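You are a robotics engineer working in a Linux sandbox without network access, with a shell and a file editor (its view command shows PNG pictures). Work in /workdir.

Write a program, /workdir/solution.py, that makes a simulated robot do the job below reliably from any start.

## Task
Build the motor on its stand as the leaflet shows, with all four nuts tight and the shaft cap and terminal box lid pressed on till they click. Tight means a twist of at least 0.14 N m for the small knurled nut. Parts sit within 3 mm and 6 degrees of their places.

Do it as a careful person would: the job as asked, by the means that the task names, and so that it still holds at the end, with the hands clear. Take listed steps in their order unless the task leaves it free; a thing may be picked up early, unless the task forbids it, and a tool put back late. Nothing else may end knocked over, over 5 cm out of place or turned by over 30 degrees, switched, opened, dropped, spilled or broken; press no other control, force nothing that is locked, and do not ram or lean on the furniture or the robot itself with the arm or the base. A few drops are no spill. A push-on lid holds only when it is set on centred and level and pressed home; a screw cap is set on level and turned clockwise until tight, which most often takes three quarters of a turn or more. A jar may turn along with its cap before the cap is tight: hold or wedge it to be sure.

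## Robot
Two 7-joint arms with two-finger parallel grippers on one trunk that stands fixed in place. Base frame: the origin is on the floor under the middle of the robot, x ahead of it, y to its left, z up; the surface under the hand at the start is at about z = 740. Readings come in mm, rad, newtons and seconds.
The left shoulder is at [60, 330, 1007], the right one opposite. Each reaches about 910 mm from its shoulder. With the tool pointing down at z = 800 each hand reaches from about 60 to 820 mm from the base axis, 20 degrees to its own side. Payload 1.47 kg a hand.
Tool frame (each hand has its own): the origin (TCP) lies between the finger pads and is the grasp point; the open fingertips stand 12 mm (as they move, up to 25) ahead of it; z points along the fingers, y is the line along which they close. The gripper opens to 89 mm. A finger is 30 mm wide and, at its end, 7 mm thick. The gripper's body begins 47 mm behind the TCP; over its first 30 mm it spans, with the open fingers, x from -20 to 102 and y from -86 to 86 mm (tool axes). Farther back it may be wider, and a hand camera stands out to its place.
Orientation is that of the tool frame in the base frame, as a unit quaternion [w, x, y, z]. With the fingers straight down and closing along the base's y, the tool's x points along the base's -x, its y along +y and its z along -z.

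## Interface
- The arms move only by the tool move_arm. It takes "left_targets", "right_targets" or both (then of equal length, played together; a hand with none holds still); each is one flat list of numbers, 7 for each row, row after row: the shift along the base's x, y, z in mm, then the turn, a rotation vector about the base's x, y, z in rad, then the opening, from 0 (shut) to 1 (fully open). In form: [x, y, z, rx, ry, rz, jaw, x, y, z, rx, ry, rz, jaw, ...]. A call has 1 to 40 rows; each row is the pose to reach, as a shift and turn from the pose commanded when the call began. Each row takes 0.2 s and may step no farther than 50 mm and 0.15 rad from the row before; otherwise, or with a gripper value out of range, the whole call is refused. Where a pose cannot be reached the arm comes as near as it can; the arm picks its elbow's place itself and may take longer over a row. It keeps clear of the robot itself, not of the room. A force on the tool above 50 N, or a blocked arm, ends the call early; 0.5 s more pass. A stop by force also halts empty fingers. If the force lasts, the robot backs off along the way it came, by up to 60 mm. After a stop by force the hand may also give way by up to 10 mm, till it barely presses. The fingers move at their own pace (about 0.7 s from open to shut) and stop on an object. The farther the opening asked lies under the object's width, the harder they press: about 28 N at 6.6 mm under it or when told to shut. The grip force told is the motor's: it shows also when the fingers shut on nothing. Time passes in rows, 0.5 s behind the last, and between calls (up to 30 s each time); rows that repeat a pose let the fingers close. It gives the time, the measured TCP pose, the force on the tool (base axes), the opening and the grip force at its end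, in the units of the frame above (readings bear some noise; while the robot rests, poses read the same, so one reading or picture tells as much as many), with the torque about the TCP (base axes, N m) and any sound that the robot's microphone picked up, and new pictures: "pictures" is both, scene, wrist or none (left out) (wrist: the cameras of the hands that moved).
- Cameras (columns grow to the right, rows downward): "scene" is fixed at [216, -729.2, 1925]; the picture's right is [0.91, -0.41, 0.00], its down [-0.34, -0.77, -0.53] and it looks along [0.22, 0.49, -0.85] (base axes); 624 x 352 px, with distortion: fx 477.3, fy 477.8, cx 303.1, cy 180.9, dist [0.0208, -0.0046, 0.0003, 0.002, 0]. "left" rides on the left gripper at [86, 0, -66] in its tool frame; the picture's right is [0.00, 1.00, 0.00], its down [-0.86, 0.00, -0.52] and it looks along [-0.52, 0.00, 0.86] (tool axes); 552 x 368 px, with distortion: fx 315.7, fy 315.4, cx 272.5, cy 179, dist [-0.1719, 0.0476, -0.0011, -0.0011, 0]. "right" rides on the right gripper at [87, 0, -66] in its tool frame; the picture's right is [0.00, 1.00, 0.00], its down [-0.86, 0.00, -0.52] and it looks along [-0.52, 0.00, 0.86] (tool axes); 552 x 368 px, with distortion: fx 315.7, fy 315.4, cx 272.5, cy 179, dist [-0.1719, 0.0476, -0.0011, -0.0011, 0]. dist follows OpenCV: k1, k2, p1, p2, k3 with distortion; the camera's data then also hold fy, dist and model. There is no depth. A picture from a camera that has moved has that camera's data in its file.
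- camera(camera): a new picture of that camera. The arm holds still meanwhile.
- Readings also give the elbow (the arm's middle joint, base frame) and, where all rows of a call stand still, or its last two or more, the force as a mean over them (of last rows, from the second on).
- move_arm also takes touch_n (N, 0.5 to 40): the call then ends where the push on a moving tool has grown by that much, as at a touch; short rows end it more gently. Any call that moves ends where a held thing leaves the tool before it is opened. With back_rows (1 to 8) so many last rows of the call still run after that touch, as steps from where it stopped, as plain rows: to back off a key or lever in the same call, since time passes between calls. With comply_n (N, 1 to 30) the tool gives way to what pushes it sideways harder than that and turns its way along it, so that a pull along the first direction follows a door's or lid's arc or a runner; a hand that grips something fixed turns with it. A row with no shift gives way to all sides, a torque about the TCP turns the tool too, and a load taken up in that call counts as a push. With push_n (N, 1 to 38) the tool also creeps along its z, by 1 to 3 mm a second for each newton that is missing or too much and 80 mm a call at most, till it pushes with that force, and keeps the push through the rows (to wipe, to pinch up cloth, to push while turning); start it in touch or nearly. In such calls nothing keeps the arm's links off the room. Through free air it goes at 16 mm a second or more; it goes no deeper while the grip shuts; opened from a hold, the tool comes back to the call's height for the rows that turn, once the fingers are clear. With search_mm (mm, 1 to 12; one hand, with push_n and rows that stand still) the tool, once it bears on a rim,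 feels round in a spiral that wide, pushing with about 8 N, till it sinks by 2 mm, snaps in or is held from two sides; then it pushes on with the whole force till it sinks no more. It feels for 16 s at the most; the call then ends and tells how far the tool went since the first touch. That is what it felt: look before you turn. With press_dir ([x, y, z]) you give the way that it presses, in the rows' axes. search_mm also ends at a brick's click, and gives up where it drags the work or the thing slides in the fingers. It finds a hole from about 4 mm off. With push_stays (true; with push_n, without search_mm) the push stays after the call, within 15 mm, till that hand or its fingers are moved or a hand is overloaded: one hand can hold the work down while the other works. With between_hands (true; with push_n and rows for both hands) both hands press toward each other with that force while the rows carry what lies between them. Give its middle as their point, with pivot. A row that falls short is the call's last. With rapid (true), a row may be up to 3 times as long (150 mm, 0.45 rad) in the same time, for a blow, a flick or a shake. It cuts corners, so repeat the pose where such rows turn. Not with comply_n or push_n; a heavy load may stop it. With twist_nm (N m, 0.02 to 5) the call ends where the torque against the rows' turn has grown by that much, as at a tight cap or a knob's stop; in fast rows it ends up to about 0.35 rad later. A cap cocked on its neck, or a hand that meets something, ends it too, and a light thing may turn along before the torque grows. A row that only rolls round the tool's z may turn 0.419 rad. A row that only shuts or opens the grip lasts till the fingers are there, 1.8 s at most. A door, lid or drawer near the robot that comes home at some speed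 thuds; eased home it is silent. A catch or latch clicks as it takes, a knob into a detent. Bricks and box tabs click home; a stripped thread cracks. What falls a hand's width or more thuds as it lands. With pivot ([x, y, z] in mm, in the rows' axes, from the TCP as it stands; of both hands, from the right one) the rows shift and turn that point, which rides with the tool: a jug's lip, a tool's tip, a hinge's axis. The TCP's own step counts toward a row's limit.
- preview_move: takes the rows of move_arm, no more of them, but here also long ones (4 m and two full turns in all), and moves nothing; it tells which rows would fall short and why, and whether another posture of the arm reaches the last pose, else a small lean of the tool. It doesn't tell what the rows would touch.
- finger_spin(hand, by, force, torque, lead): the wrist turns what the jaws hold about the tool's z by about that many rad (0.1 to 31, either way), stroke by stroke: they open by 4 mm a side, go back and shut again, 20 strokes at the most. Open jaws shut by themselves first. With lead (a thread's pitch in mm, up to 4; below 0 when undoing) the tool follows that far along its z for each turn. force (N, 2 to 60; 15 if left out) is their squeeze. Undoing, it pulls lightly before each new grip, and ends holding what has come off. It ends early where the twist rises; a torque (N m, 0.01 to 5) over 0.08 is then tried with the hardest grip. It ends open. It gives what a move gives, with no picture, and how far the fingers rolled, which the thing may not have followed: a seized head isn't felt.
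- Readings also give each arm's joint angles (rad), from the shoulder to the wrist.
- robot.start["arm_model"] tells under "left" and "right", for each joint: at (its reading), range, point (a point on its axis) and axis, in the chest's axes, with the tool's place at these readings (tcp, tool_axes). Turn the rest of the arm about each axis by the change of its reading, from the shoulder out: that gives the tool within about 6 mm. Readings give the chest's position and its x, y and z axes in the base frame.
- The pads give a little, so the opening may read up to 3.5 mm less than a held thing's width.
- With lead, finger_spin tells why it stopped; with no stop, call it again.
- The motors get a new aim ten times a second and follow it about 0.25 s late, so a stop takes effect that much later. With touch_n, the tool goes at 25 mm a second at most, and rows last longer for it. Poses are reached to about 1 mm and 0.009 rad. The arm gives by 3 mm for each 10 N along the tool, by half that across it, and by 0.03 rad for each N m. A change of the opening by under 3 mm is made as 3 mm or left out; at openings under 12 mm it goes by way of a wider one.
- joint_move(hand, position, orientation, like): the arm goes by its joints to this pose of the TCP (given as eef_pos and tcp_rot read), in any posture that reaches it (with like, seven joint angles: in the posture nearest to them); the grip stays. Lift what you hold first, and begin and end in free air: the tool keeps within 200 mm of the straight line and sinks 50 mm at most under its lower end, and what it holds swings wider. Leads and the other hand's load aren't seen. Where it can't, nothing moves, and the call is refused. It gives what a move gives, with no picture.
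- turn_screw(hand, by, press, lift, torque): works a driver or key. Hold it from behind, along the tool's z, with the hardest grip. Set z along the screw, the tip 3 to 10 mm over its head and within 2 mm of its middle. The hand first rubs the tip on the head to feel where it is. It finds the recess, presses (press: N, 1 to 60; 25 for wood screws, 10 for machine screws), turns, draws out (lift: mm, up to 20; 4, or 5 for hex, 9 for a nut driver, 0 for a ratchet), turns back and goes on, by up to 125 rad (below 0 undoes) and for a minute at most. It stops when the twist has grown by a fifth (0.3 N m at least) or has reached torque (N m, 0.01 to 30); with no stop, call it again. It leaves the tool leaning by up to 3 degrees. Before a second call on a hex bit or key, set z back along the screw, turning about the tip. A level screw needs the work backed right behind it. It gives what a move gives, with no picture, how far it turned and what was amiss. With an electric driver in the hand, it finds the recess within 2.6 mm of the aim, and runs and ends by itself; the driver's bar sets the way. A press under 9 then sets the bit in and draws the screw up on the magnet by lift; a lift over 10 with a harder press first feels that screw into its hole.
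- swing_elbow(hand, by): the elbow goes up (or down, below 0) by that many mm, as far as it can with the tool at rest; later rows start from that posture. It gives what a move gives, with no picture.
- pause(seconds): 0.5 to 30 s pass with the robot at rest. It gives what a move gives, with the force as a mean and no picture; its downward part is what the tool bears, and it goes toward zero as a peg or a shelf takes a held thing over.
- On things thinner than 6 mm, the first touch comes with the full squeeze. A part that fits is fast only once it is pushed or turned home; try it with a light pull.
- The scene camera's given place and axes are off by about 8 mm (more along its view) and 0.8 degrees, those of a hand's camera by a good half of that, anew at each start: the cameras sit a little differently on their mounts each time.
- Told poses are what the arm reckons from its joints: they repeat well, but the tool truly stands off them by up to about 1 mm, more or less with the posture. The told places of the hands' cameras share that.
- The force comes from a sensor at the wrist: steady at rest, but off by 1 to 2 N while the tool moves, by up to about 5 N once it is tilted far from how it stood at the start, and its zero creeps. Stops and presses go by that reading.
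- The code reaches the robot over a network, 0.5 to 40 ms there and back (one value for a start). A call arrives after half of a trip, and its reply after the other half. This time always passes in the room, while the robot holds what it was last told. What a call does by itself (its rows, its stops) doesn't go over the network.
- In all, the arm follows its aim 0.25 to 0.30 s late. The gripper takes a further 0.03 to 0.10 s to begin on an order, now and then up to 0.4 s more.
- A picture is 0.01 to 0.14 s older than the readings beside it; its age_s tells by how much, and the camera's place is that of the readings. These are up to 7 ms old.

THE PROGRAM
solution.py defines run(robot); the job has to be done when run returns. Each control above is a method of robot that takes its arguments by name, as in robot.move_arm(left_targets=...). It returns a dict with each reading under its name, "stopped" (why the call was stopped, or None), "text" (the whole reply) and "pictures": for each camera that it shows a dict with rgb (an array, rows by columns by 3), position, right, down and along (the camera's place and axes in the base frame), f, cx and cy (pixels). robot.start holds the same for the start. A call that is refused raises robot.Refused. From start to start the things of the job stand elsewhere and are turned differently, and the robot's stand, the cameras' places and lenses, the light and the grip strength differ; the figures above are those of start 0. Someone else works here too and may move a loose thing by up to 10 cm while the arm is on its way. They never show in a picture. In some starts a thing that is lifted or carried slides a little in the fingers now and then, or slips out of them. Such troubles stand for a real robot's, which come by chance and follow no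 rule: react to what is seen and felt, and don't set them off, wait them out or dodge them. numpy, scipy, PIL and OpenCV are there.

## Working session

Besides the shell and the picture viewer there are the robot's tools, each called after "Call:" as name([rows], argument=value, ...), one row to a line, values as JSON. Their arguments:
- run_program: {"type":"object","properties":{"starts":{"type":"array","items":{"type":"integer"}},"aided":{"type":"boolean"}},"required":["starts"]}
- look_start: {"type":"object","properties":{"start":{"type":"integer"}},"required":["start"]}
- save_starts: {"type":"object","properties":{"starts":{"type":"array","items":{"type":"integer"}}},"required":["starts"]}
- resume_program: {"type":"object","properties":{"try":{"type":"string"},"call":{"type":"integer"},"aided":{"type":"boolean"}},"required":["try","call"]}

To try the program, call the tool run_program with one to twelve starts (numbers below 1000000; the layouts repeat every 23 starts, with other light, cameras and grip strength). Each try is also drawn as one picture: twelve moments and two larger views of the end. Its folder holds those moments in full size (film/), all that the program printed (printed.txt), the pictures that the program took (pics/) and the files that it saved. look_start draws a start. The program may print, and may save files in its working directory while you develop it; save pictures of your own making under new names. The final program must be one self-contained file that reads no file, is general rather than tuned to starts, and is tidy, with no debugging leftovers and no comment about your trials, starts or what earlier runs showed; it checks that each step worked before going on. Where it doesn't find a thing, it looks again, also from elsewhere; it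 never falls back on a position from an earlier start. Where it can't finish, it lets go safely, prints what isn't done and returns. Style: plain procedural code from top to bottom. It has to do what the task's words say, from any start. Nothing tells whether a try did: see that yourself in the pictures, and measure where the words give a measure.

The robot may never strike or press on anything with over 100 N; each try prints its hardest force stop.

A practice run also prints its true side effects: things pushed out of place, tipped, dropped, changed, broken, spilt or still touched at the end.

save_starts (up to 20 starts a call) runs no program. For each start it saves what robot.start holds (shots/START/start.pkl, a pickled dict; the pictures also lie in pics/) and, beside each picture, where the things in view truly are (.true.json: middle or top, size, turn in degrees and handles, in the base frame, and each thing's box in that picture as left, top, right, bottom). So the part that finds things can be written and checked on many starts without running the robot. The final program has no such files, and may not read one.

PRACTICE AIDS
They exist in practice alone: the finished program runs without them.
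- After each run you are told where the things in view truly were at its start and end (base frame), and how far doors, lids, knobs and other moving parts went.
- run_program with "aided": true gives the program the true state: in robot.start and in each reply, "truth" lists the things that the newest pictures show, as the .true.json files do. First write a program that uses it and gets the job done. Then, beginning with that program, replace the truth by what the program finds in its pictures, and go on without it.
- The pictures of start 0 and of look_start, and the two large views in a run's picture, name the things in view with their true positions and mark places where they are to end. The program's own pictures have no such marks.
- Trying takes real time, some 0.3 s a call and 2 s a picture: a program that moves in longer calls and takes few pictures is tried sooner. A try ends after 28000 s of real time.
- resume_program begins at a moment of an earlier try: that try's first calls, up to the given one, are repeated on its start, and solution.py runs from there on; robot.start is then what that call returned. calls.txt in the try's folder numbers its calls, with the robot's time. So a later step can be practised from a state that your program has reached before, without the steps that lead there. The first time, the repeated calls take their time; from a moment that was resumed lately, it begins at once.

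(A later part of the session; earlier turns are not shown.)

```bash
cd /workdir; cat src/00_head.py src/20_models.py src/30_motion.py
```

```text
"""Builds the fan motor on its stand in the order of the leaflet.

The hand cameras find the parts and are calibrated on the stand. Each part is measured
where it lies, again in the fingers, set in by touch, and checked before the next one.
Lengths are in mm and angles in degrees; a part's frame has its origin under its middle.
"""
from collections import namedtuple
from contextlib import suppress
from functools import lru_cache

import cv2
import numpy as np
from scipy import ndimage
from scipy.spatial.transform import Rotation

# ---------------------------------------------------------------- the things of the job

TABLE = 740.0
STUDS = [(32.1, 32.1), (-32.1, -32.1), (32.1, -32.1), (-32.1, 32.1)]
CUP_X, BOX_X = -69.25, 78.3

MODEL = {
    "stand": [box(-100, 100, -65, 65, 0, 11, "t"), box(-94.3, 104.2, -46.1, 46.1, 40.4, 48, "tb"),
              tube(15.15, 20, 48, 58, "ti"), tube(36.5, 41.05, 48, 64.1, "ti"),
              tube(15.25, 18.35, 48, 71.4, x=CUP_X), box(56, 100.6, -22.3, 22.3, 48, 76.2),
              box(57.8, 98.8, -20.5, 20.5, 76.1, 76.2, "t")]
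             + [tube(0, 8, 48, 64.1, "t", x, y) for x, y in STUDS]
             + [tube(0, 2.7, 64.1, 117, "s", x, y) for x, y in STUDS],
    "washer": [tube(9.5, 14.4, 0, 2, "ti")],
    "washer rest": [box(-30, 30, -24, 24, -18, -10, "t"), box(-6.8, 6.8, -20, 20, -10, 0, "t")],
    "bearing": [tube(4.95, 15, 0, 8.9, "ti"), tube(7.7, 12.6, 8.89, 8.9, "ti")],
    "stator": [tube(22.5, 41.2, 12.3, 32.2, "tbs"), tube(23.8, 34.9, 32.2, 40, "ti"), tube(25, 33.5, 40, 43, ""),
               tube(25, 34, 0, 12.3, "")] + [tube(3.5, 9.05, 12.3, 32.2, "tbis", x, y) for x, y in STUDS],
    "rotor": [tube(0, 5, 0, 39.8, ""), tube(0, 20.3, 39.8, 64.7, "tbs"), tube(0, 18.9, 64.7, 67.7, "t"),
              tube(0, 7, 67.7, 80, "ts"), tube(0, 4.8, 80, 113, "s"), tube(0, 4, 113, 145, "s"),
              tube(0, 2.8, 145, 146, "t")],
    "rotor holder": [tube(0, 56, -9, 41, "")],
    "spacer": [tube(5.55, 8.4, 0, 8, "tis")],
    "shield": [tube(0, 40.9, 0, 25, "tbs"), tube(5.5, 19.25, 25, 35.3)]
              + [tube(3.45, 9, 0, 24.8, "tbis", x, y) for x, y in STUDS],
    "nut": [tube(3, 10.3, 10.3, 21), tube(3, 5.35, 0, 10.3, "")],
    "seal": [tube(5, 10.35, 0, 8)],
    "fan": [tube(0, 39.5, 0, 3, "t"), tube(4, 10.9, 3, 24.2, "tis")],
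    "cap": [tube(4, 9, 0, 13.3, "tbs"), tube(0, 7.4, 13.3, 15, "t")],
    "lid": [box(-22.6, 22.6, -22.6, 22.6, 6, 15.5), box(-20, 20, -20, 20, 0, 6, "")],
    "capacitor": [tube(0, 15.1, 0, 55.2, "tbs"), tube(0, 15.1, 36.2, 46, "tb"), tube(0, 7, 55.2, 63, "")],
}

# What a part lies on at first, if not on the table, and how high its foot is there.
SUPPORT = {"washer": ("washer rest", 18.0), "rotor": ("rotor holder", 9.0)}
SQUARE = ("stator", "shield", "lid")

# radius, height: its size. width, tips: the fingers' gap on it and their tips' height over its foot.
# squeeze: how far the fingers close under that gap. pitch: the most that the hand may slant when setting it in.
# waist: where on its axis it is gripped when it has fallen over. tilts: the ways in which it comes to rest.
Part = namedtuple("Part", "radius height width tips squeeze pitch waist tilts", defaults=[(0,)])
PARTS = {
    "stator": Part(50, 43, 82.0, 15.0, 15, 0, 22.0),
    "shield": Part(50, 35, 38.5, 27.0, 15, 0, 35.0),
    "rotor": Part(45, 146, 8.0, 115.0, 15, 60, 121.0, (0, 90)),
    "fan": Part(40, 24, 21.8, 17.0, 15, 0, 24.0),
    "washer": Part(30, 2, 28.8, -3.0, 15, 10, 1.0),
    "lid": Part(28, 16, 45.2, 7.5, 15, 10, 11.0),
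    "bearing": Part(15, 9, 30.0, 4.0, 15, 0, 5.0),
    "capacitor": Part(15, 63, 30.2, 42.0, 15, 10, 32.0, (0, 90)),
    "nut": Part(10, 21, 20.6, 12.0, 15, 0, 15.6, (0, 90, 180)),
    "cap": Part(9, 15, 18.0, 3.0, 15, 0, 7.0, (0, 90, 180)),
    "seal": Part(10, 8, 20.7, 1.5, 4, 0, 4.0, (0, 90)),
    "spacer": Part(8, 8, 16.8, 1.2, 15, 0, 4.0, (0, 90)),
}

# The leaflet's steps. x, y, seat: where the part's foot ends, in the stand's frame. hover: the foot's
# height for lining up. caught: its height once it is surely in. push: in N. yaws: of the hand against the stand.
Step = namedtuple("Step", "kind x y seat hover caught push yaws")
QUARTERS, ANY = range(0, 360, 90), range(0, 360, 15)
STEPS = [
    Step("washer", 0, 0, 48, 71, 65, 4, QUARTERS),
    Step("bearing", 0, 0, 50, 70, 57.2, 5, QUARTERS),
    Step("stator", 0, 0, 52, 126, 58, 8, (0, 180)),
    Step("rotor", 0, 0, 17, 103, 45, 5, ANY),
    Step("spacer", 0, 0, 97, 174, 106, 5, ANY),
    Step("bearing", 0, 0, 105, 174, 113, 6, ANY),
    Step("shield", 0, 0, 84, 172, 92, 10, QUARTERS),
    *[Step("nut", x, y, 107.5, 127, 116.3, 4, ()) for x, y in STUDS],
    Step("seal", 0, 0, 119.3, 174, 126, 8, ANY),
    Step("fan", 0, 0, 130, 174, 145, 10, ANY),
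    Step("cap", 0, 0, 154.5, 174, 161, 8, ANY),
    Step("lid", BOX_X, 0, 70, 88, 74.5, 8, (180,)),
    Step("capacitor", CUP_X, 0, 48, 83, 62, 8, (-15, 0, 15)),
]
FASTENED = ("nut", "cap", "lid")


# ---------------------------------------------------------------- moving the hands

FULL_GAP = 88.8
REACH = 636.0
OVERHEAD = 215.0
STROKE = 296.0
SIDE = {"left": 1, "right": -1}
PARKED = {name: (400.0, 420.0 * side, 1060.0) for name, side in SIDE.items()}
CAMERA_PLACE = np.array([86.45, 0.0, -66.3])
CAMERA_AXES = Rotation.from_matrix([[0, -0.856, -0.517], [1, 0, 0], [0, -0.517, 0.856]]).as_matrix()

state = {}
hands = {}


class Trouble(Exception):
    """A step didn't work out."""


def tip_reach(gap):
    """How far the fingertips stand ahead of the TCP: they swing on 55 mm links."""
    return np.sqrt(55.0 ** 2 - (gap / 2 - 9.0) ** 2) - 30.0


def shoulder(name):
    return np.array([60.0, 330.0 * SIDE[name], 1007.0])


def bearing(name, place):
    return heading(place - shoulder(name))


def wrist_yaw(name, place, yaw):
    """The same heading, counted so that the arm's last joint stays in its range."""
    middle = bearing(name, place) + 184 * SIDE[name]
    return middle + wrap(yaw - middle)


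def stretch(name, place, yaw, pitch):
    """How far from the shoulder this pose puts the wrist."""
    along = tool_axes(yaw, pitch)[:, 2]
    way = place - 247 * along - shoulder(name)
    return np.linalg.norm(way - 76 * unit(way - (way @ along) * along))


def strain(name, place, yaw, pitch):
    """0 for a pose that the arm takes with ease; grows as it is too far, too far across, or too much turned."""
    turned = abs(yaw - bearing(name, place) - 184 * SIDE[name])
    return (max(0, stretch(name, place, yaw, pitch) - REACH) + max(0, -SIDE[name] * place[1] - 240)
            + max(0, turned - 162) / 3)


def within_reach(name, place, yaw, pitch):
    """The place, drawn in toward the shoulder as far as the arm's reach asks."""
    inward = unit((shoulder(name) - place) * (1, 1, 0))
    for _ in range(3):
        place = place + inward * max(0, stretch(name, place, yaw, pitch) - REACH - 4)
    return place


def read(reply):
    """Takes over a reply's readings. The told aim is kept unless the hand has left it."""
    state["fast"] |= "snap" in reply["text"] or "click" in reply["text"]
    for name, hand in hands.items():
        if name + "_eef_pos" not in reply:
            continue
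        w, x, y, z = reply[name + "_tcp_rot"]
        hand["R"] = Rotation.from_quat([x, y, z, w]).as_matrix()
        hand["told"] = np.array(reply[name + "_eef_pos"], float)
        hand["p"] = hand["told"] + hand["offset"]
        hand["gap"] = reply[name + "_finger_gap"]
        hand["force"] = np.array(reply[name + "_force"], float)
        hand["joints"] = np.array(reply[name + "_joint angles"], float)
        if np.linalg.norm(turn_vector(hand["R"] @ hand["aim"].T)) > 0.014:
            hand["aim"] = hand["R"]
            rough = bearing(name, hand["p"]) + SIDE[name] * (180 + np.degrees(hand["joints"][6]))
            hand["yaw"] = rough + wrap(heading(-hand["R"][:, 0]) - rough)
            hand["pitch"] = np.degrees(np.arcsin(-hand["R"][2, 0]))
    return reply


def call(control, **arguments):
    robot = state["robot"]
    try:
        return read(getattr(robot, control)(**arguments))
    except robot.Refused as refusal:
        read(robot.pause(seconds=0.5))
        raise Trouble("a move was refused: %s" % refusal)


def move(name, way=(), gap=None, step=40.0, rest=0, **options):
    """Moves through the poses (place, yaw, pitch) of way; rest rows stand still at the end."""
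    hand = hands[name]
    if gap is not None:
        hand["jaw"] = float(np.clip(gap / FULL_GAP, 0, 1))
    poses, last = [], np.r_[hand["p"], hand["yaw"], hand["pitch"]]
    for place, yaw, pitch in way:
        goal = np.r_[hand["p"] + np.round(place - hand["p"]), yaw, pitch]
        count = max(np.linalg.norm((goal - last)[:3]) / step, np.linalg.norm((goal - last)[3:]) / 7.5, 1)
        poses += list(np.linspace(last, goal, int(np.ceil(count)) + 1)[1:])
        last = goal
    poses += [last] * (rest if way else max(rest, 1))
    origin = hand["p"]
    while poses:
        count = max(1, sum(abs(pose[3] - hand["yaw"]) + abs(pose[4] - hand["pitch"]) < 170 for pose in poses[:40]))
        batch, poses = poses[:count], poses[count:]
        rows, aim = [], hand["aim"]
        for pose in batch:
            swing = turn_vector(tool_axes(*pose[3:]) @ aim.T) * bool(way)
            aim = turn(unit(swing) * min(np.linalg.norm(swing), 0.145)) @ aim
            rows.append(np.r_[pose[:3] - origin, turn_vector(aim @ hand["aim"].T), hand["jaw"]])
        origin = batch[-1][:3]
        hand.update(yaw=batch[-1][3], pitch=batch[-1][4], aim=aim)
        reply = call("move_arm", **{name + "_targets": np.concatenate(rows).tolist()}, **options)
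        if reply["stopped"] or np.linalg.norm(hand["p"] - origin) > 25:
            break
    return reply


def shift(name, by, **options):
    hand = hands[name]
    return move(name, [(hand["p"] + by, hand["yaw"], hand["pitch"])], **options)


def roll(name, angle, before=None, after=None, **options):
    """Turns the hand about its own axis, with the fingers set to a gap before and after."""
    hand = hands[name]
    rows = []
    if before is not None:
        hand["jaw"] = before / FULL_GAP
        rows.append([0.0] * 6 + [hand["jaw"]])
    for part in np.linspace(0, angle, int(np.ceil(abs(angle) / 23.5)) + 1)[1:]:
        rows.append([0.0] * 3 + turn_vector(rz(part)).tolist() + [hand["jaw"]])
    if after is not None:
        hand["jaw"] = after / FULL_GAP
        rows.append(rows[-1][:6] + [hand["jaw"]])
    hand.update(yaw=hand["yaw"] + angle, aim=rz(angle) @ hand["aim"])
    return call("move_arm", **{name + "_targets": sum(rows, [])}, **options)


def held_pose(name):
    hand = hands[name]
    return compose((hand["p"], hand["R"]), hand["held"])


def check_hold(name, reply):
    """Notices a part that has left the fingers."""
    hand = hands[name]
    if hand["held"] and ("left the" in (reply["stopped"] or "") or reply[name + "_gripper_force"] < 1.5
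                         or hand["gap"] < PARTS[hand["kind"]].width - 5):
        release(name)
        raise Trouble("the %s slipped out of the fingers" % hand["kind"])


def release(name):
    """Notes where the held part has left the hand."""
    state["released"] = name, held_pose(name)[0]
    hands[name]["held"] = None


def route(name, place, yaw, pitch, pace):
    """Poses on the way to a pose, over all that stands between: high for an empty hand, low for a full one."""
    hand = hands[name]
    start = np.array([hand["yaw"] - bearing(name, hand["p"]), hand["pitch"]])
    swing = (yaw - bearing(name, place), pitch) - start
    if apart(hand["p"], place) < 16 and np.linalg.norm(swing) < 12:
        return []
    places, risk = carrying_way(name, place) if hand["held"] else (np.linspace(hand["p"], place, 200), np.ones(200))
    turned = np.r_[0, np.cumsum(risk[1:] ** -2)] / np.sum(risk[1:] ** -2)
    rows = np.maximum(apart(places[1:], places[:-1]) / pace, np.diff(turned) * np.linalg.norm(swing) / 6.5)
    rows = np.r_[0, np.cumsum(rows)]
    poses = resample(np.c_[places, start + turned[:, None] * swing], rows, int(rows[-1]) + 2)
    poses[:, 3] += [bearing(name, pose[:3]) for pose in poses]
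    if hand["held"]:
        heights = ndimage.maximum_filter1d(carrying_heights(name, poses), 3)
        poses[:, 2] = np.minimum(np.maximum.accumulate(heights), np.maximum.accumulate(heights[::-1])[::-1])
    else:
        poses[:, 2] = np.maximum(poses[:, 2], TABLE + OVERHEAD)
    return [(within_reach(name, pose[:3], *pose[3:]), *pose[3:]) for pose in poses]


def travel(name, place, yaw, pitch, gap=None, within=8.0):
    pace = 25.0 if hands[name]["held"] else 44.0
    reply = move(name, route(name, place, yaw, pitch, pace) + [(place, yaw, pitch)], gap, step=pace + 3, rest=1)
    check_hold(name, reply)
    if np.linalg.norm(hands[name]["p"] - place) + abs(hands[name]["yaw"] - yaw) > within:
        raise Trouble("the %s hand didn't get to where it was sent" % name)


def settle(name, place, yaw, pitch):
    """Corrects the hand's pose until it is as near as the arm's steps allow, or something is in the way."""
    hand = hands[name]
    force = hand["force"]
    for _ in range(4):
        check_hold(name, move(name, [(place, yaw, pitch)], step=20, rest=1))
        if abs(place - hand["p"])[:2].max() < 0.55 or np.linalg.norm(hand["force"] - force) > 5:
            break


def rise(name, by):
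    hand = hands[name]
    place = within_reach(name, hand["p"] + (0, 0, by), hand["yaw"], hand["pitch"])
    check_hold(name, move(name, [(place, hand["yaw"], hand["pitch"])], step=15, rest=1))


def unwind(name):
    """Brings an arm, with its hand high up, to its side and back to its easy posture."""
    x, y, z, w = Rotation.from_matrix(tool_axes(50.0 * SIDE[name], 0)).as_quat()
    with suppress(Trouble):
        call("joint_move", hand=name, position=list(PARKED[name]), orientation=[w, x, y, z],
             like=[0.25, -0.3, 0, 2.1, 0, 1.3, -2.5])


def park(name):
    hand, place = hands[name], np.array(PARKED[name])
    if np.linalg.norm(hand["p"] - place) > 15:
        turned = np.clip(hand["yaw"] - bearing(name, hand["p"]), -320, 320)
        travel(name, place, bearing(name, place) + turned, 0, within=np.inf)


def make_room(name):
    """Parks the other hand, and unwinds an arm whose joints have crept toward their ends."""
    for other, hand in hands.items():
        wound = abs(hand["joints"][[0, 2, 4]]).max() > (2.5 if hand["held"] else 1.9)
        if wound and hand["held"]:
            rise(other, PARKED[other][2] - hand["p"][2])
        if other != name or wound:
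            park(other)
        if wound:
            unwind(other)
```

```bash
cd /workdir; cat src/60_survey.py src/70_planning.py
```

```text
# ---------------------------------------------------------------- looking over the table

CELL = 4.0
WHOLE_TABLE = (540, 0), (360, 580)
FAIR_FIT = {kind: 0.28 if kind in ("rotor", "stator") else 0.4 for kind in PARTS}

# Places beside the stand to look at: ahead and to the hand's side of it, the hand's turn against the arm, its pitch.
SURVEYS = [[(-60, 220, 150, -15), (120, 230, 30, -10), (0, 380, 30, -20)],
           [(-180, 60, 200, -25), (-110, 320, 110, -20), (40, 400, 70, -15), (160, 60, 50, -10), (100, 220, 25, -5)]]


def look_at(name, target, distance, turned, pitch):
    """A view of target from about this distance, turn against the arm and pitch, as far as the arm allows."""
    options = []
    for a, b in grid(range(20, 341, 10), range(-30, 26, 5)):
        yaw = bearing(name, target) + SIDE[name] * a
        place = target - tool_axes(yaw, b) @ (CAMERA_PLACE + CAMERA_AXES[:, 2] * distance)
        cost = abs(a - turned) + 3 * abs(b - pitch) + 60 * strain(name, place, yaw, b)
        options.append((cost + 20 * max(0, TABLE + OVERHEAD - 10 - place[2]), tuple(place), yaw, b))
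    _, place, yaw, pitch = min(options)
    gap = None if hands[name]["held"] else FULL_GAP
    make_room(name)
    travel(name, within_reach(name, np.array(place), yaw, pitch), yaw, pitch, gap, np.inf)
    return snap(name)


def meet_stand(name):
    """Finds the stand, if it isn't known yet, and calibrates this hand's camera on it. Gives the views taken."""
    far = []
    for x, y, least in ((570, 40, 0.58), (690, -60, 0.5), (470, -60, 0.3), (660, 120, 0.3)):
        hands[name]["mount"] = upright(0, 0, 0)
        far.append(look_at(name, np.array([x, y * SIDE[name], TABLE]), 450, 30, -12))
        score, stand = (1.0, state["stand"]) if "stand" in state else find_stand(far)
        if score < least:
            continue
        views = far + [look_at(name, stand[0] + (0, 0, 55), 240, turned, pitch)
                       for turned, pitch in ((30, -10), (100, 0), (180, 0), (260, 0))]
        for half_turn in (0, 180):
            hands[name]["mount"] = upright(0, 0, 0)
            found, share = calibrate(name, views, (stand[0], rz(half_turn) @ stand[1]), 2 if "stand" in state else 10)
            if share > 0.5:
                state["stand"] = found
                return views
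        state.pop("stand", None)
    raise Trouble("the stand wasn't found")


def placed_at(step, z=None):
    return compose(state["stand"], upright(step.x, step.y, step.seat if z is None else z))


def motor():
    """Models and poses of the parts that are built in so far."""
    return [(MODEL[step.kind], placed_at(step)) for step in STEPS[:state["done"]]]


def built_things():
    return motor() + [(MODEL["stand"], state["stand"])]


def loose_things(but=None):
    """Models and poses of the loose parts and the empty supports, but for one part with its own support."""
    things = [(loose_model(part["kind"], part["pose"]), part["pose"]) for part in state["parts"] if part is not but]
    return things + [(model, pose) for model, pose in state["supports"]
                     if not but or np.linalg.norm(pose[0] - but["pose"][0]) > 8]


def cells_at(plan, points):
    """The values of a plan of the table under these points."""
    index = np.clip(np.rint((points - state["cells"][0, 0])[..., :2] / CELL).astype(int), 0, np.subtract(plan.shape, 1))
    return plan[index[..., 0], index[..., 1]]


def heights_of(things, margin):
    """For each cell of the table's plan, how high these things reach there."""
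    cells = state["cells"].reshape(-1, 3)
    heights = np.zeros(len(cells))
    for model, pose in things:
        near = np.flatnonzero(apart(cells, pose[0]) < 150 + margin)
        for solid in model:
            covered = near[hidden([solid], pose, cells[near] - (0, 0, 30), pose[0] + (0, 0, 1e6), -margin)]
            heights[covered] = np.maximum(heights[covered], rim_of([solid], pose)[:, 2].max() - TABLE)
    return heights.reshape(state["cells"].shape[:2])


def pockets(radius):
    """The cells about the stand's cup and terminal box, from which nothing can be taken out."""
    return np.any([apart(state["cells"], placed_at(step)[0]) < radius for step in STEPS[-2:]], axis=0)


def map_table(views):
    """Maps how high all else on the table may reach: up to where some view shows the bare table behind.
    Above a hand's width, only the leaflet is left, and that leans back."""
    cells = state["cells"] = plan_points((560, 0), (440, 640), CELL)
    heights, solid = np.zeros(cells.shape[:2]), np.ones(cells.shape[:2], bool)
    for z in range(0, 280, 20):
        solid &= seen_free(views, cells + (0, 0, z), 0) < 0.4
        heights[solid] = z + 20
    heights[ndimage.binary_fill_holes(heights_of(loose_things() + built_things(), 14) > 0)] = 0
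    heights = ndimage.grey_opening(heights, 3)
    bare = ndimage.binary_opening(heights == 0, iterations=2)
    hull = cv2.convexHull(cv2.findNonZero(bare.astype(np.uint8)))
    table = cv2.fillConvexPoly(np.zeros(bare.shape, np.uint8), hull, 1)
    heights = np.minimum(heights, 90 + 2.5 * CELL * ndimage.distance_transform_edt(heights > 0))
    state.update(bare=bare, others=heights * ndimage.binary_erosion(table, iterations=3),
                 likely=0.35 + 0.25 * table + 0.4 * ndimage.binary_dilation(bare, iterations=3))


def is_clear(kind, foot):
    """Whether such a part would fit in here, on the table and between the things that are known."""
    if "likely" in state and cells_at(state["likely"], foot) < 0.5:
        return False
    if (abs((foot - state["stand"][0]) @ state["stand"][1])[:2] < (106, 71)).all():
        return False
    return all(apart(foot, part["pose"][0]) > 0.8 * (PARTS[kind].radius + PARTS[part["kind"]].radius)
               for part in state["parts"])


def note_part(kind, pose):
    state["parts"].append(dict(kind=kind, pose=pose, missed=[]))


def forget_part(part):
    state["parts"] = [other for other in state["parts"] if other is not part]


def missing(kind):
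    needed = sum(step.kind == kind for step in STEPS[state["done"]:])
    return needed - sum(part["kind"] == kind for part in state["parts"])


def add_parts(views, centre, half_sizes):
    """Adds to the known parts those that are missing and stand upright in the views."""
    points = plan_points(centre, half_sizes, 2.0)
    free = seen_free(views, points, 0)
    for kind in filter(missing, LOOKS):
        spots = [spot for spot in spots_of(views, kind, points, free) if is_clear(kind, spot[1])]
        found, least = [], 0.08 if kind == "capacitor" else 0.18
        for score, foot in spots[:missing(kind) + 2]:
            fits = [locate(view, kind, upright(*foot), 14, True) for view in best_views(views, kind, foot)[:3]]
            pose, quality = max(fits, key=lambda result: result[1])
            found.append((score * quality, quality, pose))
        for merit, quality, pose in sorted(found, key=lambda result: -result[0]):
            if missing(kind) and quality > 0.36 and merit > least and is_clear(kind, pose[0]):
                note_part(kind, pose)


def look_around(name, plan):
    return [look_at(name, state["stand"][0] + (x, y * SIDE[name], 0), 400, turned, pitch)
            for x, y, turned, pitch in plan]


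def take_stock(views):
    add_parts(views, *WHOLE_TABLE)
    map_table(views)


def survey():
    """Finds the stand and the parts; where one is missing, looks again from elsewhere."""
    views = []
    for name in hands:
        views += meet_stand(name) + look_around(name, SURVEYS[0])
    take_stock(views)
    if any(map(missing, PARTS)):
        take_stock(views + [view for name in hands for view in look_around(name, SURVEYS[1])])


def stray_spots(views, kind, centre, half_sizes):
    """Spots, on the table or on what stands there, with a part's colour that no known thing explains."""
    colour, size = LOOKS[kind][0][0][0], min(girth(kind), PARTS[kind].radius)
    known = [(loose_model(part["kind"], part["pose"]), part["pose"]) for part in state["parts"]]
    known += [thing for thing in motor() if thing[0] is MODEL[kind]] + state["supports"] * (colour == "brass")
    rims = [rim + 3 * np.sign(rim - rim.mean(0)) for rim in (rim_of(*thing) for thing in known)]
    points = plan_points(centre, half_sizes, 2.0)
    points[..., 2] += cells_at(ndimage.median_filter(heights_of(built_things() + state["supports"], 0), 3), points)
    views, tops = [dict(view, ignore=rims) for view in views], points + (0, 0, min(size * 1.3, PARTS[kind].height))
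    plan, radius = plan_of(views, colour, tops) * plan_of(views, "no table", tops), radii(2 * size, 2.0)
    score = mean_under(plan, radius <= size) - mean_under(plan, (radius > 1.4 * size) & (radius < 2 * size))
    if kind == "washer":
        score += mean_under(plan, radius <= size) - 1.6 * mean_under(plan, radius < 8)
    score *= np.where(points[..., 2] > TABLE, 0.6, 1.0) * ~cells_at(pockets(36), points)
    score *= cells_at(state["likely"], points) ** 2 / (1 + apart(points, (*centre[:2], 0)) / 600)
    return [spot for _, spot in peaks_of(score, points, 0.08, 2 * size)]


def has_moved(views, part):
    """Whether the views show the bare table right through most of a part."""
    rim = rim_of(MODEL[part["kind"]], part["pose"])
    return seen_free(views, 0.7 * rim + 0.3 * rim.mean(0)).mean() > 0.6


def is_new(kind, pose):
    """Whether a find is neither a known part, nor sunk into anything, nor a corner of a wooden support."""
    middle, rim = middle_of(kind, pose), rim_of(MODEL[kind], pose)
    known = [middle_of(part["kind"], part["pose"]) for part in state["parts"]]
    known += [middle_of(step.kind, placed_at(step)) for step in STEPS[:state["done"]] if step.kind == kind]
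    solids = built_things() + [(MODEL[part["kind"]], part["pose"]) for part in state["parts"]]
    if LOOKS[kind][0][0][0] == "brass" and cells_at(heights_of(state["supports"], 4), middle) > 0:
        return False
    return (rim[:, 2].min() > TABLE - 6 and all(np.linalg.norm(middle - other) > 12 for other in known)
            and all(hidden(*solid, rim, rim + 0.01, 1.5).mean() < 0.12 for solid in solids))


def nearer_hand(place):
    return min(hands, key=lambda name: apart(place, shoulder(name)))


def examine(kind, spot):
    """Looks at what may be a fallen part from three sides. Gives its pose and how well it fits."""
    name = nearer_hand(spot)
    views = [look_at(name, spot + (0, 0, girth(kind) / 2), 240, turned, -5) for turned in (40, 140, 240)]
    pose, quality = fit_fallen(views, kind, spot, built_things())
    return pose, quality * is_new(kind, pose) * cells_at(state["likely"], middle_of(kind, pose))


def review(views, kind, centre, half_sizes, least):
    """Finds anew the parts that have moved, and examines whatever may be a fallen part of this kind."""
    moved = [part for part in state["parts"]
             if apart(part["pose"][0], (*centre[:2], 0)) < 150 and has_moved(views, part)]
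    for part in moved:
        forget_part(part)
    add_parts(views, centre, half_sizes)
    finds = []
    for spot in stray_spots(views, kind, centre, half_sizes)[:4 * (missing(kind) > 0)]:
        finds.append(examine(kind, spot))
        if finds[-1][1] > 1.4 * FAIR_FIT[kind]:
            break
    pose, quality = max(finds, key=lambda find: find[1], default=(None, 0))
    if quality > least:
        note_part(kind, pose)
    for part in moved:
        if missing(part["kind"]):
            state["parts"].append(part)


def look_near(kind, place):
    name, target = nearer_hand(place), np.r_[place[:2], TABLE]
    views = [look_at(name, target, 380, turned, pitch) for turned, pitch in ((40, -15), (170, -10))]
    review(views, kind, target, (190, 190), FAIR_FIT[kind])


def look_everywhere(kind):
    views = [view for name in hands for plan in SURVEYS for view in look_around(name, plan)]
    review(views, kind, *WHOLE_TABLE, 0.24)


def look_again(part):
    """Finds out anew where a part is, and how it lies."""
    kind, spot = part["kind"], spot_under(part["kind"], part["pose"])
    forget_part(part)
    pose, quality = examine(kind, spot)
    if quality > FAIR_FIT[kind]:
        note_part(kind, pose)
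    else:
        look_near(kind, spot)
    for found in state["parts"]:
        if found["kind"] == kind and apart(middle_of(kind, found["pose"]), spot) < 12:
            found["missed"] = part["missed"]


# ---------------------------------------------------------------- choosing a hand and its pose

RELAY_COST = 60.0
# The hand slants this far each way with its fingertips on the table: a quarter turn in all.
LEANED_BACK, LEANED_OVER = 30, -60


@lru_cache(maxsize=None)
def hand_points(gap):
    """Points in layers through the fingers, the gripper's body with its camera, and the wrist."""
    side = gap / 2 + 42
    solids = finger_model(gap) + [box(-24, 24, -side, side, 0, -47), box(20, 104, -48, 48, 0, -47)]
    solids += [box(88, 112, -30, 30, 0, -75)]
    solids += [box(-x, x, -y, y, 0, z) for z in (-80, -120, -170, -220) for x, y in ((46, 24), (24, 56))]
    return np.vstack([grid(*[np.linspace(a, b, int((b - a) / 12) + 2) for a, b in (size[0:2], size[2:4])], size[5:])
                      for _, _, size in solids])


def obstacles(things):
    """Two maps of the heights to stay above: with a narrow berth, and with a wide one."""
    heights = np.maximum(state["others"], heights_of(things, 2))
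    return [ndimage.maximum_filter(heights + extra * (heights > 0), size) for size, extra in ((3, 4), (9, 12))]


def crowding(points, maps):
    """How deep points lie in the obstacles."""
    heights = np.maximum(points[:, 2] - TABLE, 0)
    narrow, wide = (np.clip(cells_at(plan, points) - heights, 0, 20).sum() for plan in maps)
    return 12 * np.sqrt(narrow) + np.sqrt(wide)


def carrying_way(name, place):
    """Places along a way that keeps a carried part over the bare table as far as it can, and how bad a fall
    would be at each."""
    hand, cells = hands[name], state["cells"]
    risk = 1.0 + 10 * ((apart(cells, shoulder(name)) > 700) | (SIDE[name] * cells[..., 1] < -240))
    for area, weight, fade in ((heights_of(built_things(), 0) > 0, 7, 15), (pockets(22), 7, 15),
                               (heights_of(loose_things(), 0) > 0, 2, 15), (~state["bare"], 8, 30)):
        room = ndimage.distance_transform_edt(~area) * CELL - girth(hand["kind"])
        risk += weight * np.exp(-np.maximum(room, 0) / fade)
    stops = plan_points((hand["p"] + place) / 2, abs(hand["p"] - place)[:2] / 2 + 170, 36.0).reshape(-1, 3)
    stops = np.vstack([hand["p"], place, stops])
    cost = sum(cells_at(risk, stops[:, None] * t + stops * (1 - t)) for t in np.linspace(0.025, 0.975, 20)) / 20
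    cost = cost * apart(stops[:, None], stops) + 30 * (1 - np.eye(len(stops)))
    corners = stops[[0, *np.unravel_index((cost[0][:, None] + cost + cost[1]).argmin(), cost.shape), 1]]
    places = resample(corners, np.r_[0, np.cumsum(apart(corners[1:], corners[:-1]) + 1e-6)], 200)
    return places, cells_at(risk, places)


def carrying_heights(name, poses):
    """How high the TCP has to be, at each pose of a way, for the hand and its part to pass over everything."""
    hand = hands[name]
    points = np.vstack([hand_points(round(hand["gap"])), rim_of(MODEL[hand["kind"]], hand["held"])])
    built = ndimage.maximum_filter(heights_of(built_things(), 2), 5) + 6
    plan = np.maximum(np.maximum(obstacles(loose_things())[1], built), 26) + TABLE + 8
    heights = []
    for pose in poses:
        turned = points @ tool_axes(*pose[3:]).T
        heights.append((cells_at(plan, turned + pose[:3]) - turned[:, 2]).max())
    heights[0], heights[-1] = max(heights[0], poses[0][2]), max(heights[-1], poses[-1][2])
    return heights


def raised_clear(place, yaw, pitch, gap, but=None):
    """The place for the TCP, raised as far as it takes for the hand to be surely clear of all but one part."""
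    points = hand_points(round(gap)) @ tool_axes(yaw, pitch).T + place
    depth = cells_at(obstacles(loose_things(but) + built_things())[0], points) + TABLE - points[:, 2]
    return place + (0, 0, max(depth.max(), 0))


def tool_place(tips, yaw, pitch, gap):
    """Where the TCP is when the fingertips are at this place."""
    return tips - tip_reach(gap) * tool_axes(yaw, pitch)[:, 2]


def awkward(name, tips, yaw, pitch, gap, lift, maps):
    """How bad it is to go down to this pose from lift above it."""
    place = tool_place(tips, yaw, pitch, gap)
    points = hand_points(gap) @ tool_axes(yaw, pitch).T + place
    wrist = place - 247 * tool_axes(yaw, pitch)[:, 2]
    cramped = max(0, 230 - apart(wrist, shoulder(name))) + max(0, 240 - wrist[0]) if abs(pitch) > 20 else 0
    return 8 * strain(name, place + (0, 0, lift), yaw, pitch) + crowding(points, maps) + cramped


def turning(name, place, yaw):
    """A small cost for turning the wrist from where it is."""
    hand = hands[name]
    return abs(yaw - bearing(name, place) - hand["yaw"] + bearing(name, hand["p"])) / 30


def way_in(name, step, pitch, maps):
    """How awkward it is for this hand to set the step's part in, and its best yaw for that."""
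    part = PARTS[step.kind]
    low = step.seat + 6 * (step.kind == "nut")
    tips = placed_at(step, low + part.tips)[0]
    yaws = [wrist_yaw(name, tips, heading(state["stand"][1][:, 0]) + yaw) for yaw in step.yaws]
    yaws = yaws or [bearing(name, tips) + 184 * SIDE[name] + STROKE / 2]
    return min((awkward(name, tips, yaw, pitch, part.width + 7, step.hover - low, maps) + turning(name, tips, yaw), yaw)
               for yaw in yaws)


def open_gap(kind):
    return min(PARTS[kind].width + 10, FULL_GAP)


def way_out(kind, pose):
    """The shortest way into the open for a part that lies on or against the stand's foot."""
    place, axes = state["stand"]
    at = (middle_of(kind, pose) - place) @ axes
    depth = (118, 83) - abs(at[:2])
    side = depth.argmin()
    return axes[:, side] * np.sign(at[side]) * max(depth[side], 0) * (at[2] < 32)


def grip_tips(kind, pose, yaw, pitch):
    """Where the fingertips go to take a loose part. They hold it off their middle where they
    slant, nearer to their lower corner, and where the stand is in their way."""
    size, axes = PARTS[kind], tool_axes(yaw, pitch)
    tips = pose[0] + (pose[1][:, 2] * size.waist + 5 * axes[:, 2] if tilt_of(pose) else pose[1][:, 2] * size.tips)
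    if on_support(kind, pose):
        return tips
    slope = abs(axes[2, 0])
    lowest = spot_under(kind, pose)[2] + 15 * slope + (-1.5 if kind == "washer" else 0.8)
    aside = np.sign(axes[2, 0]) * np.clip((lowest - tips[2]) / slope, 0, 9) if slope > 0.05 else 0
    tips = tips + axes[:, 0] * np.clip(aside + 1.5 * way_out(kind, pose) @ axes[:, 0], -10, 10)
    return np.r_[tips[:2], max(tips[2], lowest)]


def level_of(axes):
    """The pitch at which a part is upright that has these axes in the tool's frame."""
    return np.degrees(np.arctan2(-axes[0, 2], -axes[2, 2]))


def leaning_cost(kind, pose, yaw, pitch):
    """How badly a grip suits a leaning part: the fingers should lie along its axis and close square on it."""
    axes = tool_axes(yaw, pitch).T @ pose[1]
    square = abs(axes[1, :2]).max() if kind in SQUARE else np.hypot(*axes[1, :2])
    level = level_of(axes)
    return 1.5 * abs(level) + 250 * np.arccos(min(square, 1)) + 100 * (not LEANED_OVER <= level <= LEANED_BACK)


def grips_for(kind, pose):
    """The yaws and pitches that suit a part, each with the cost of its slant. A fallen part is taken
    so slanted that a quarter turn of the hand rights it, or else straight, to be laid elsewhere first."""
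    if leans(kind, pose):
        grips = grid(heading(pose[1][:, 2]) + np.arange(0, 360, 10), range(LEANED_OVER, LEANED_BACK + 1, 10))
        return [(yaw, pitch, leaning_cost(kind, pose, yaw, pitch)) for yaw, pitch in grips]
    if tilt_of(pose) == 180:
        return [(yaw, pitch, 100 * (pitch == 0)) for yaw in ANY for pitch in (LEANED_OVER, LEANED_BACK, 0)]
    if tilt_of(pose) == 90:
        top = heading(pose[1][:, 2])
        grips = [(top, LEANED_OVER, 0), (top + 180, LEANED_BACK, 30)]
        return grips if kind == "rotor" else grips + [(top, 0, 100), (top + 180, 0, 100)]
    yaws, pitches = QUARTERS if kind in SQUARE else ANY, range(-20, 21, 5)
    if kind == "washer":
        yaws, pitches = ((80, 90, 100, 260, 270, 280), pitches) if on_support(kind, pose) else (ANY, (-8, 8))
    return [(heading(pose[1][:, 0]) + yaw, pitch, 1.5 * abs(pitch)) for yaw in yaws for pitch in pitches]


def grasp_cost(name, kind, pose, yaw, pitch, maps):
    tips = grip_tips(kind, pose, yaw, pitch)
    distance = np.linalg.norm(tips - shoulder(name))
    return awkward(name, tips, yaw, pitch, open_gap(kind), 55, maps) + turning(name, tips, yaw) + distance / 50


def plan_grasp(part, step):
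    """The hand, yaw and pitch to take a part with, and whether that hand can set it in so."""
    kind, pose = part["kind"], part["pose"]
    at_stand, at_part = obstacles(loose_things(part)), obstacles(loose_things(part) + built_things())
    relay = {"rotor": np.inf, "washer": 5 * RELAY_COST}.get(kind, RELAY_COST)
    relay += min(way_in(name, step, 0, at_stand)[0] for name in hands)
    options, plain = [], lean_of(pose[1]) < 1 and not way_out(kind, pose).any()
    for name in hands:
        setting = {}
        for yaw, pitch, slant in grips_for(kind, pose):
            level = round(level_of(tool_axes(yaw, pitch).T @ pose[1]))
            if level not in setting:
                fits = abs(level) <= PARTS[kind].pitch and (kind in SUPPORT or plain)
                setting[level] = way_in(name, step, level, at_stand)[0] if fits else np.inf
            yaw = wrist_yaw(name, pose[0], yaw)
            missed = sum(abs(wrap(yaw - a, 180)) < 25 and abs(pitch - b) < 15 for a, b in part["missed"])
            cost = grasp_cost(name, kind, pose, yaw, pitch, at_part) + slant + 50 * missed ** 2
            options.append((cost + min(setting[level], relay), name, yaw, pitch, setting[level] <= relay))
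    return min(options)[1:]


def free_spots(name, step, maps):
    """(cost, spot) for spots on the table that this hand reaches, and the hand that is to set the part in."""
    at_stand = obstacles(loose_things())
    setter = min(hands, key=lambda other: way_in(other, step, 0, at_stand)[0] - 20 * (other == name))
    cells = state["cells"]
    room = ndimage.distance_transform_edt((maps[0] == 0) & state["bare"]) * CELL - PARTS[step.kind].radius
    cost = 400 / np.clip(room, 0.1, 70) + apart(cells, hands[name]["p"]) / 150
    for other in (name, setter):
        cost += np.maximum(abs(apart(cells, shoulder(other)) - 490) - 170, 0)
        cost += np.maximum(-SIDE[other] * cells[..., 1] - 220, 0)
    return [(-score, spot) for score, spot in peaks_of(-cost, cells, -np.inf, 15)[:6]]


def plan_set_down(name, step, pitch):
    """The pose in which to put the held part aside, so that it can be taken again, and the hand's yaw for that."""
    kind, held = step.kind, hands[name]["held"]
    maps = obstacles(loose_things() + built_things())
    if kind == "rotor":
        spots = [(0, pose[0]) for model, pose in state["supports"] if model is MODEL["rotor holder"]][-1:]
    else:
        spots = free_spots(name, step, maps)
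    options = []
    for cost, spot in spots:
        for yaw in (wrist_yaw(name, spot, yaw) for yaw in ANY):
            axes = tool_axes(yaw, pitch)
            pose = laid_on(kind, spot, axes @ held[1])
            tips = pose[0] - axes @ held[0] + tip_reach(PARTS[kind].width) * axes[:, 2]
            total = cost + awkward(name, tips, yaw, pitch, open_gap(kind), 55, maps) + turning(name, spot, yaw)
            if tilt_of(pose) == 90:
                total += min(grasp_cost(name, kind, pose, wrist_yaw(name, spot, a), b, maps) + slant
                             for a, b, slant in grips_for(kind, pose)[:2])
            options.append((total, yaw, pose))
    if not options:
        raise Trouble("there is no place to put the %s down" % kind)
    _, yaw, pose = min(options, key=lambda option: option[0])
    return pose, yaw
```

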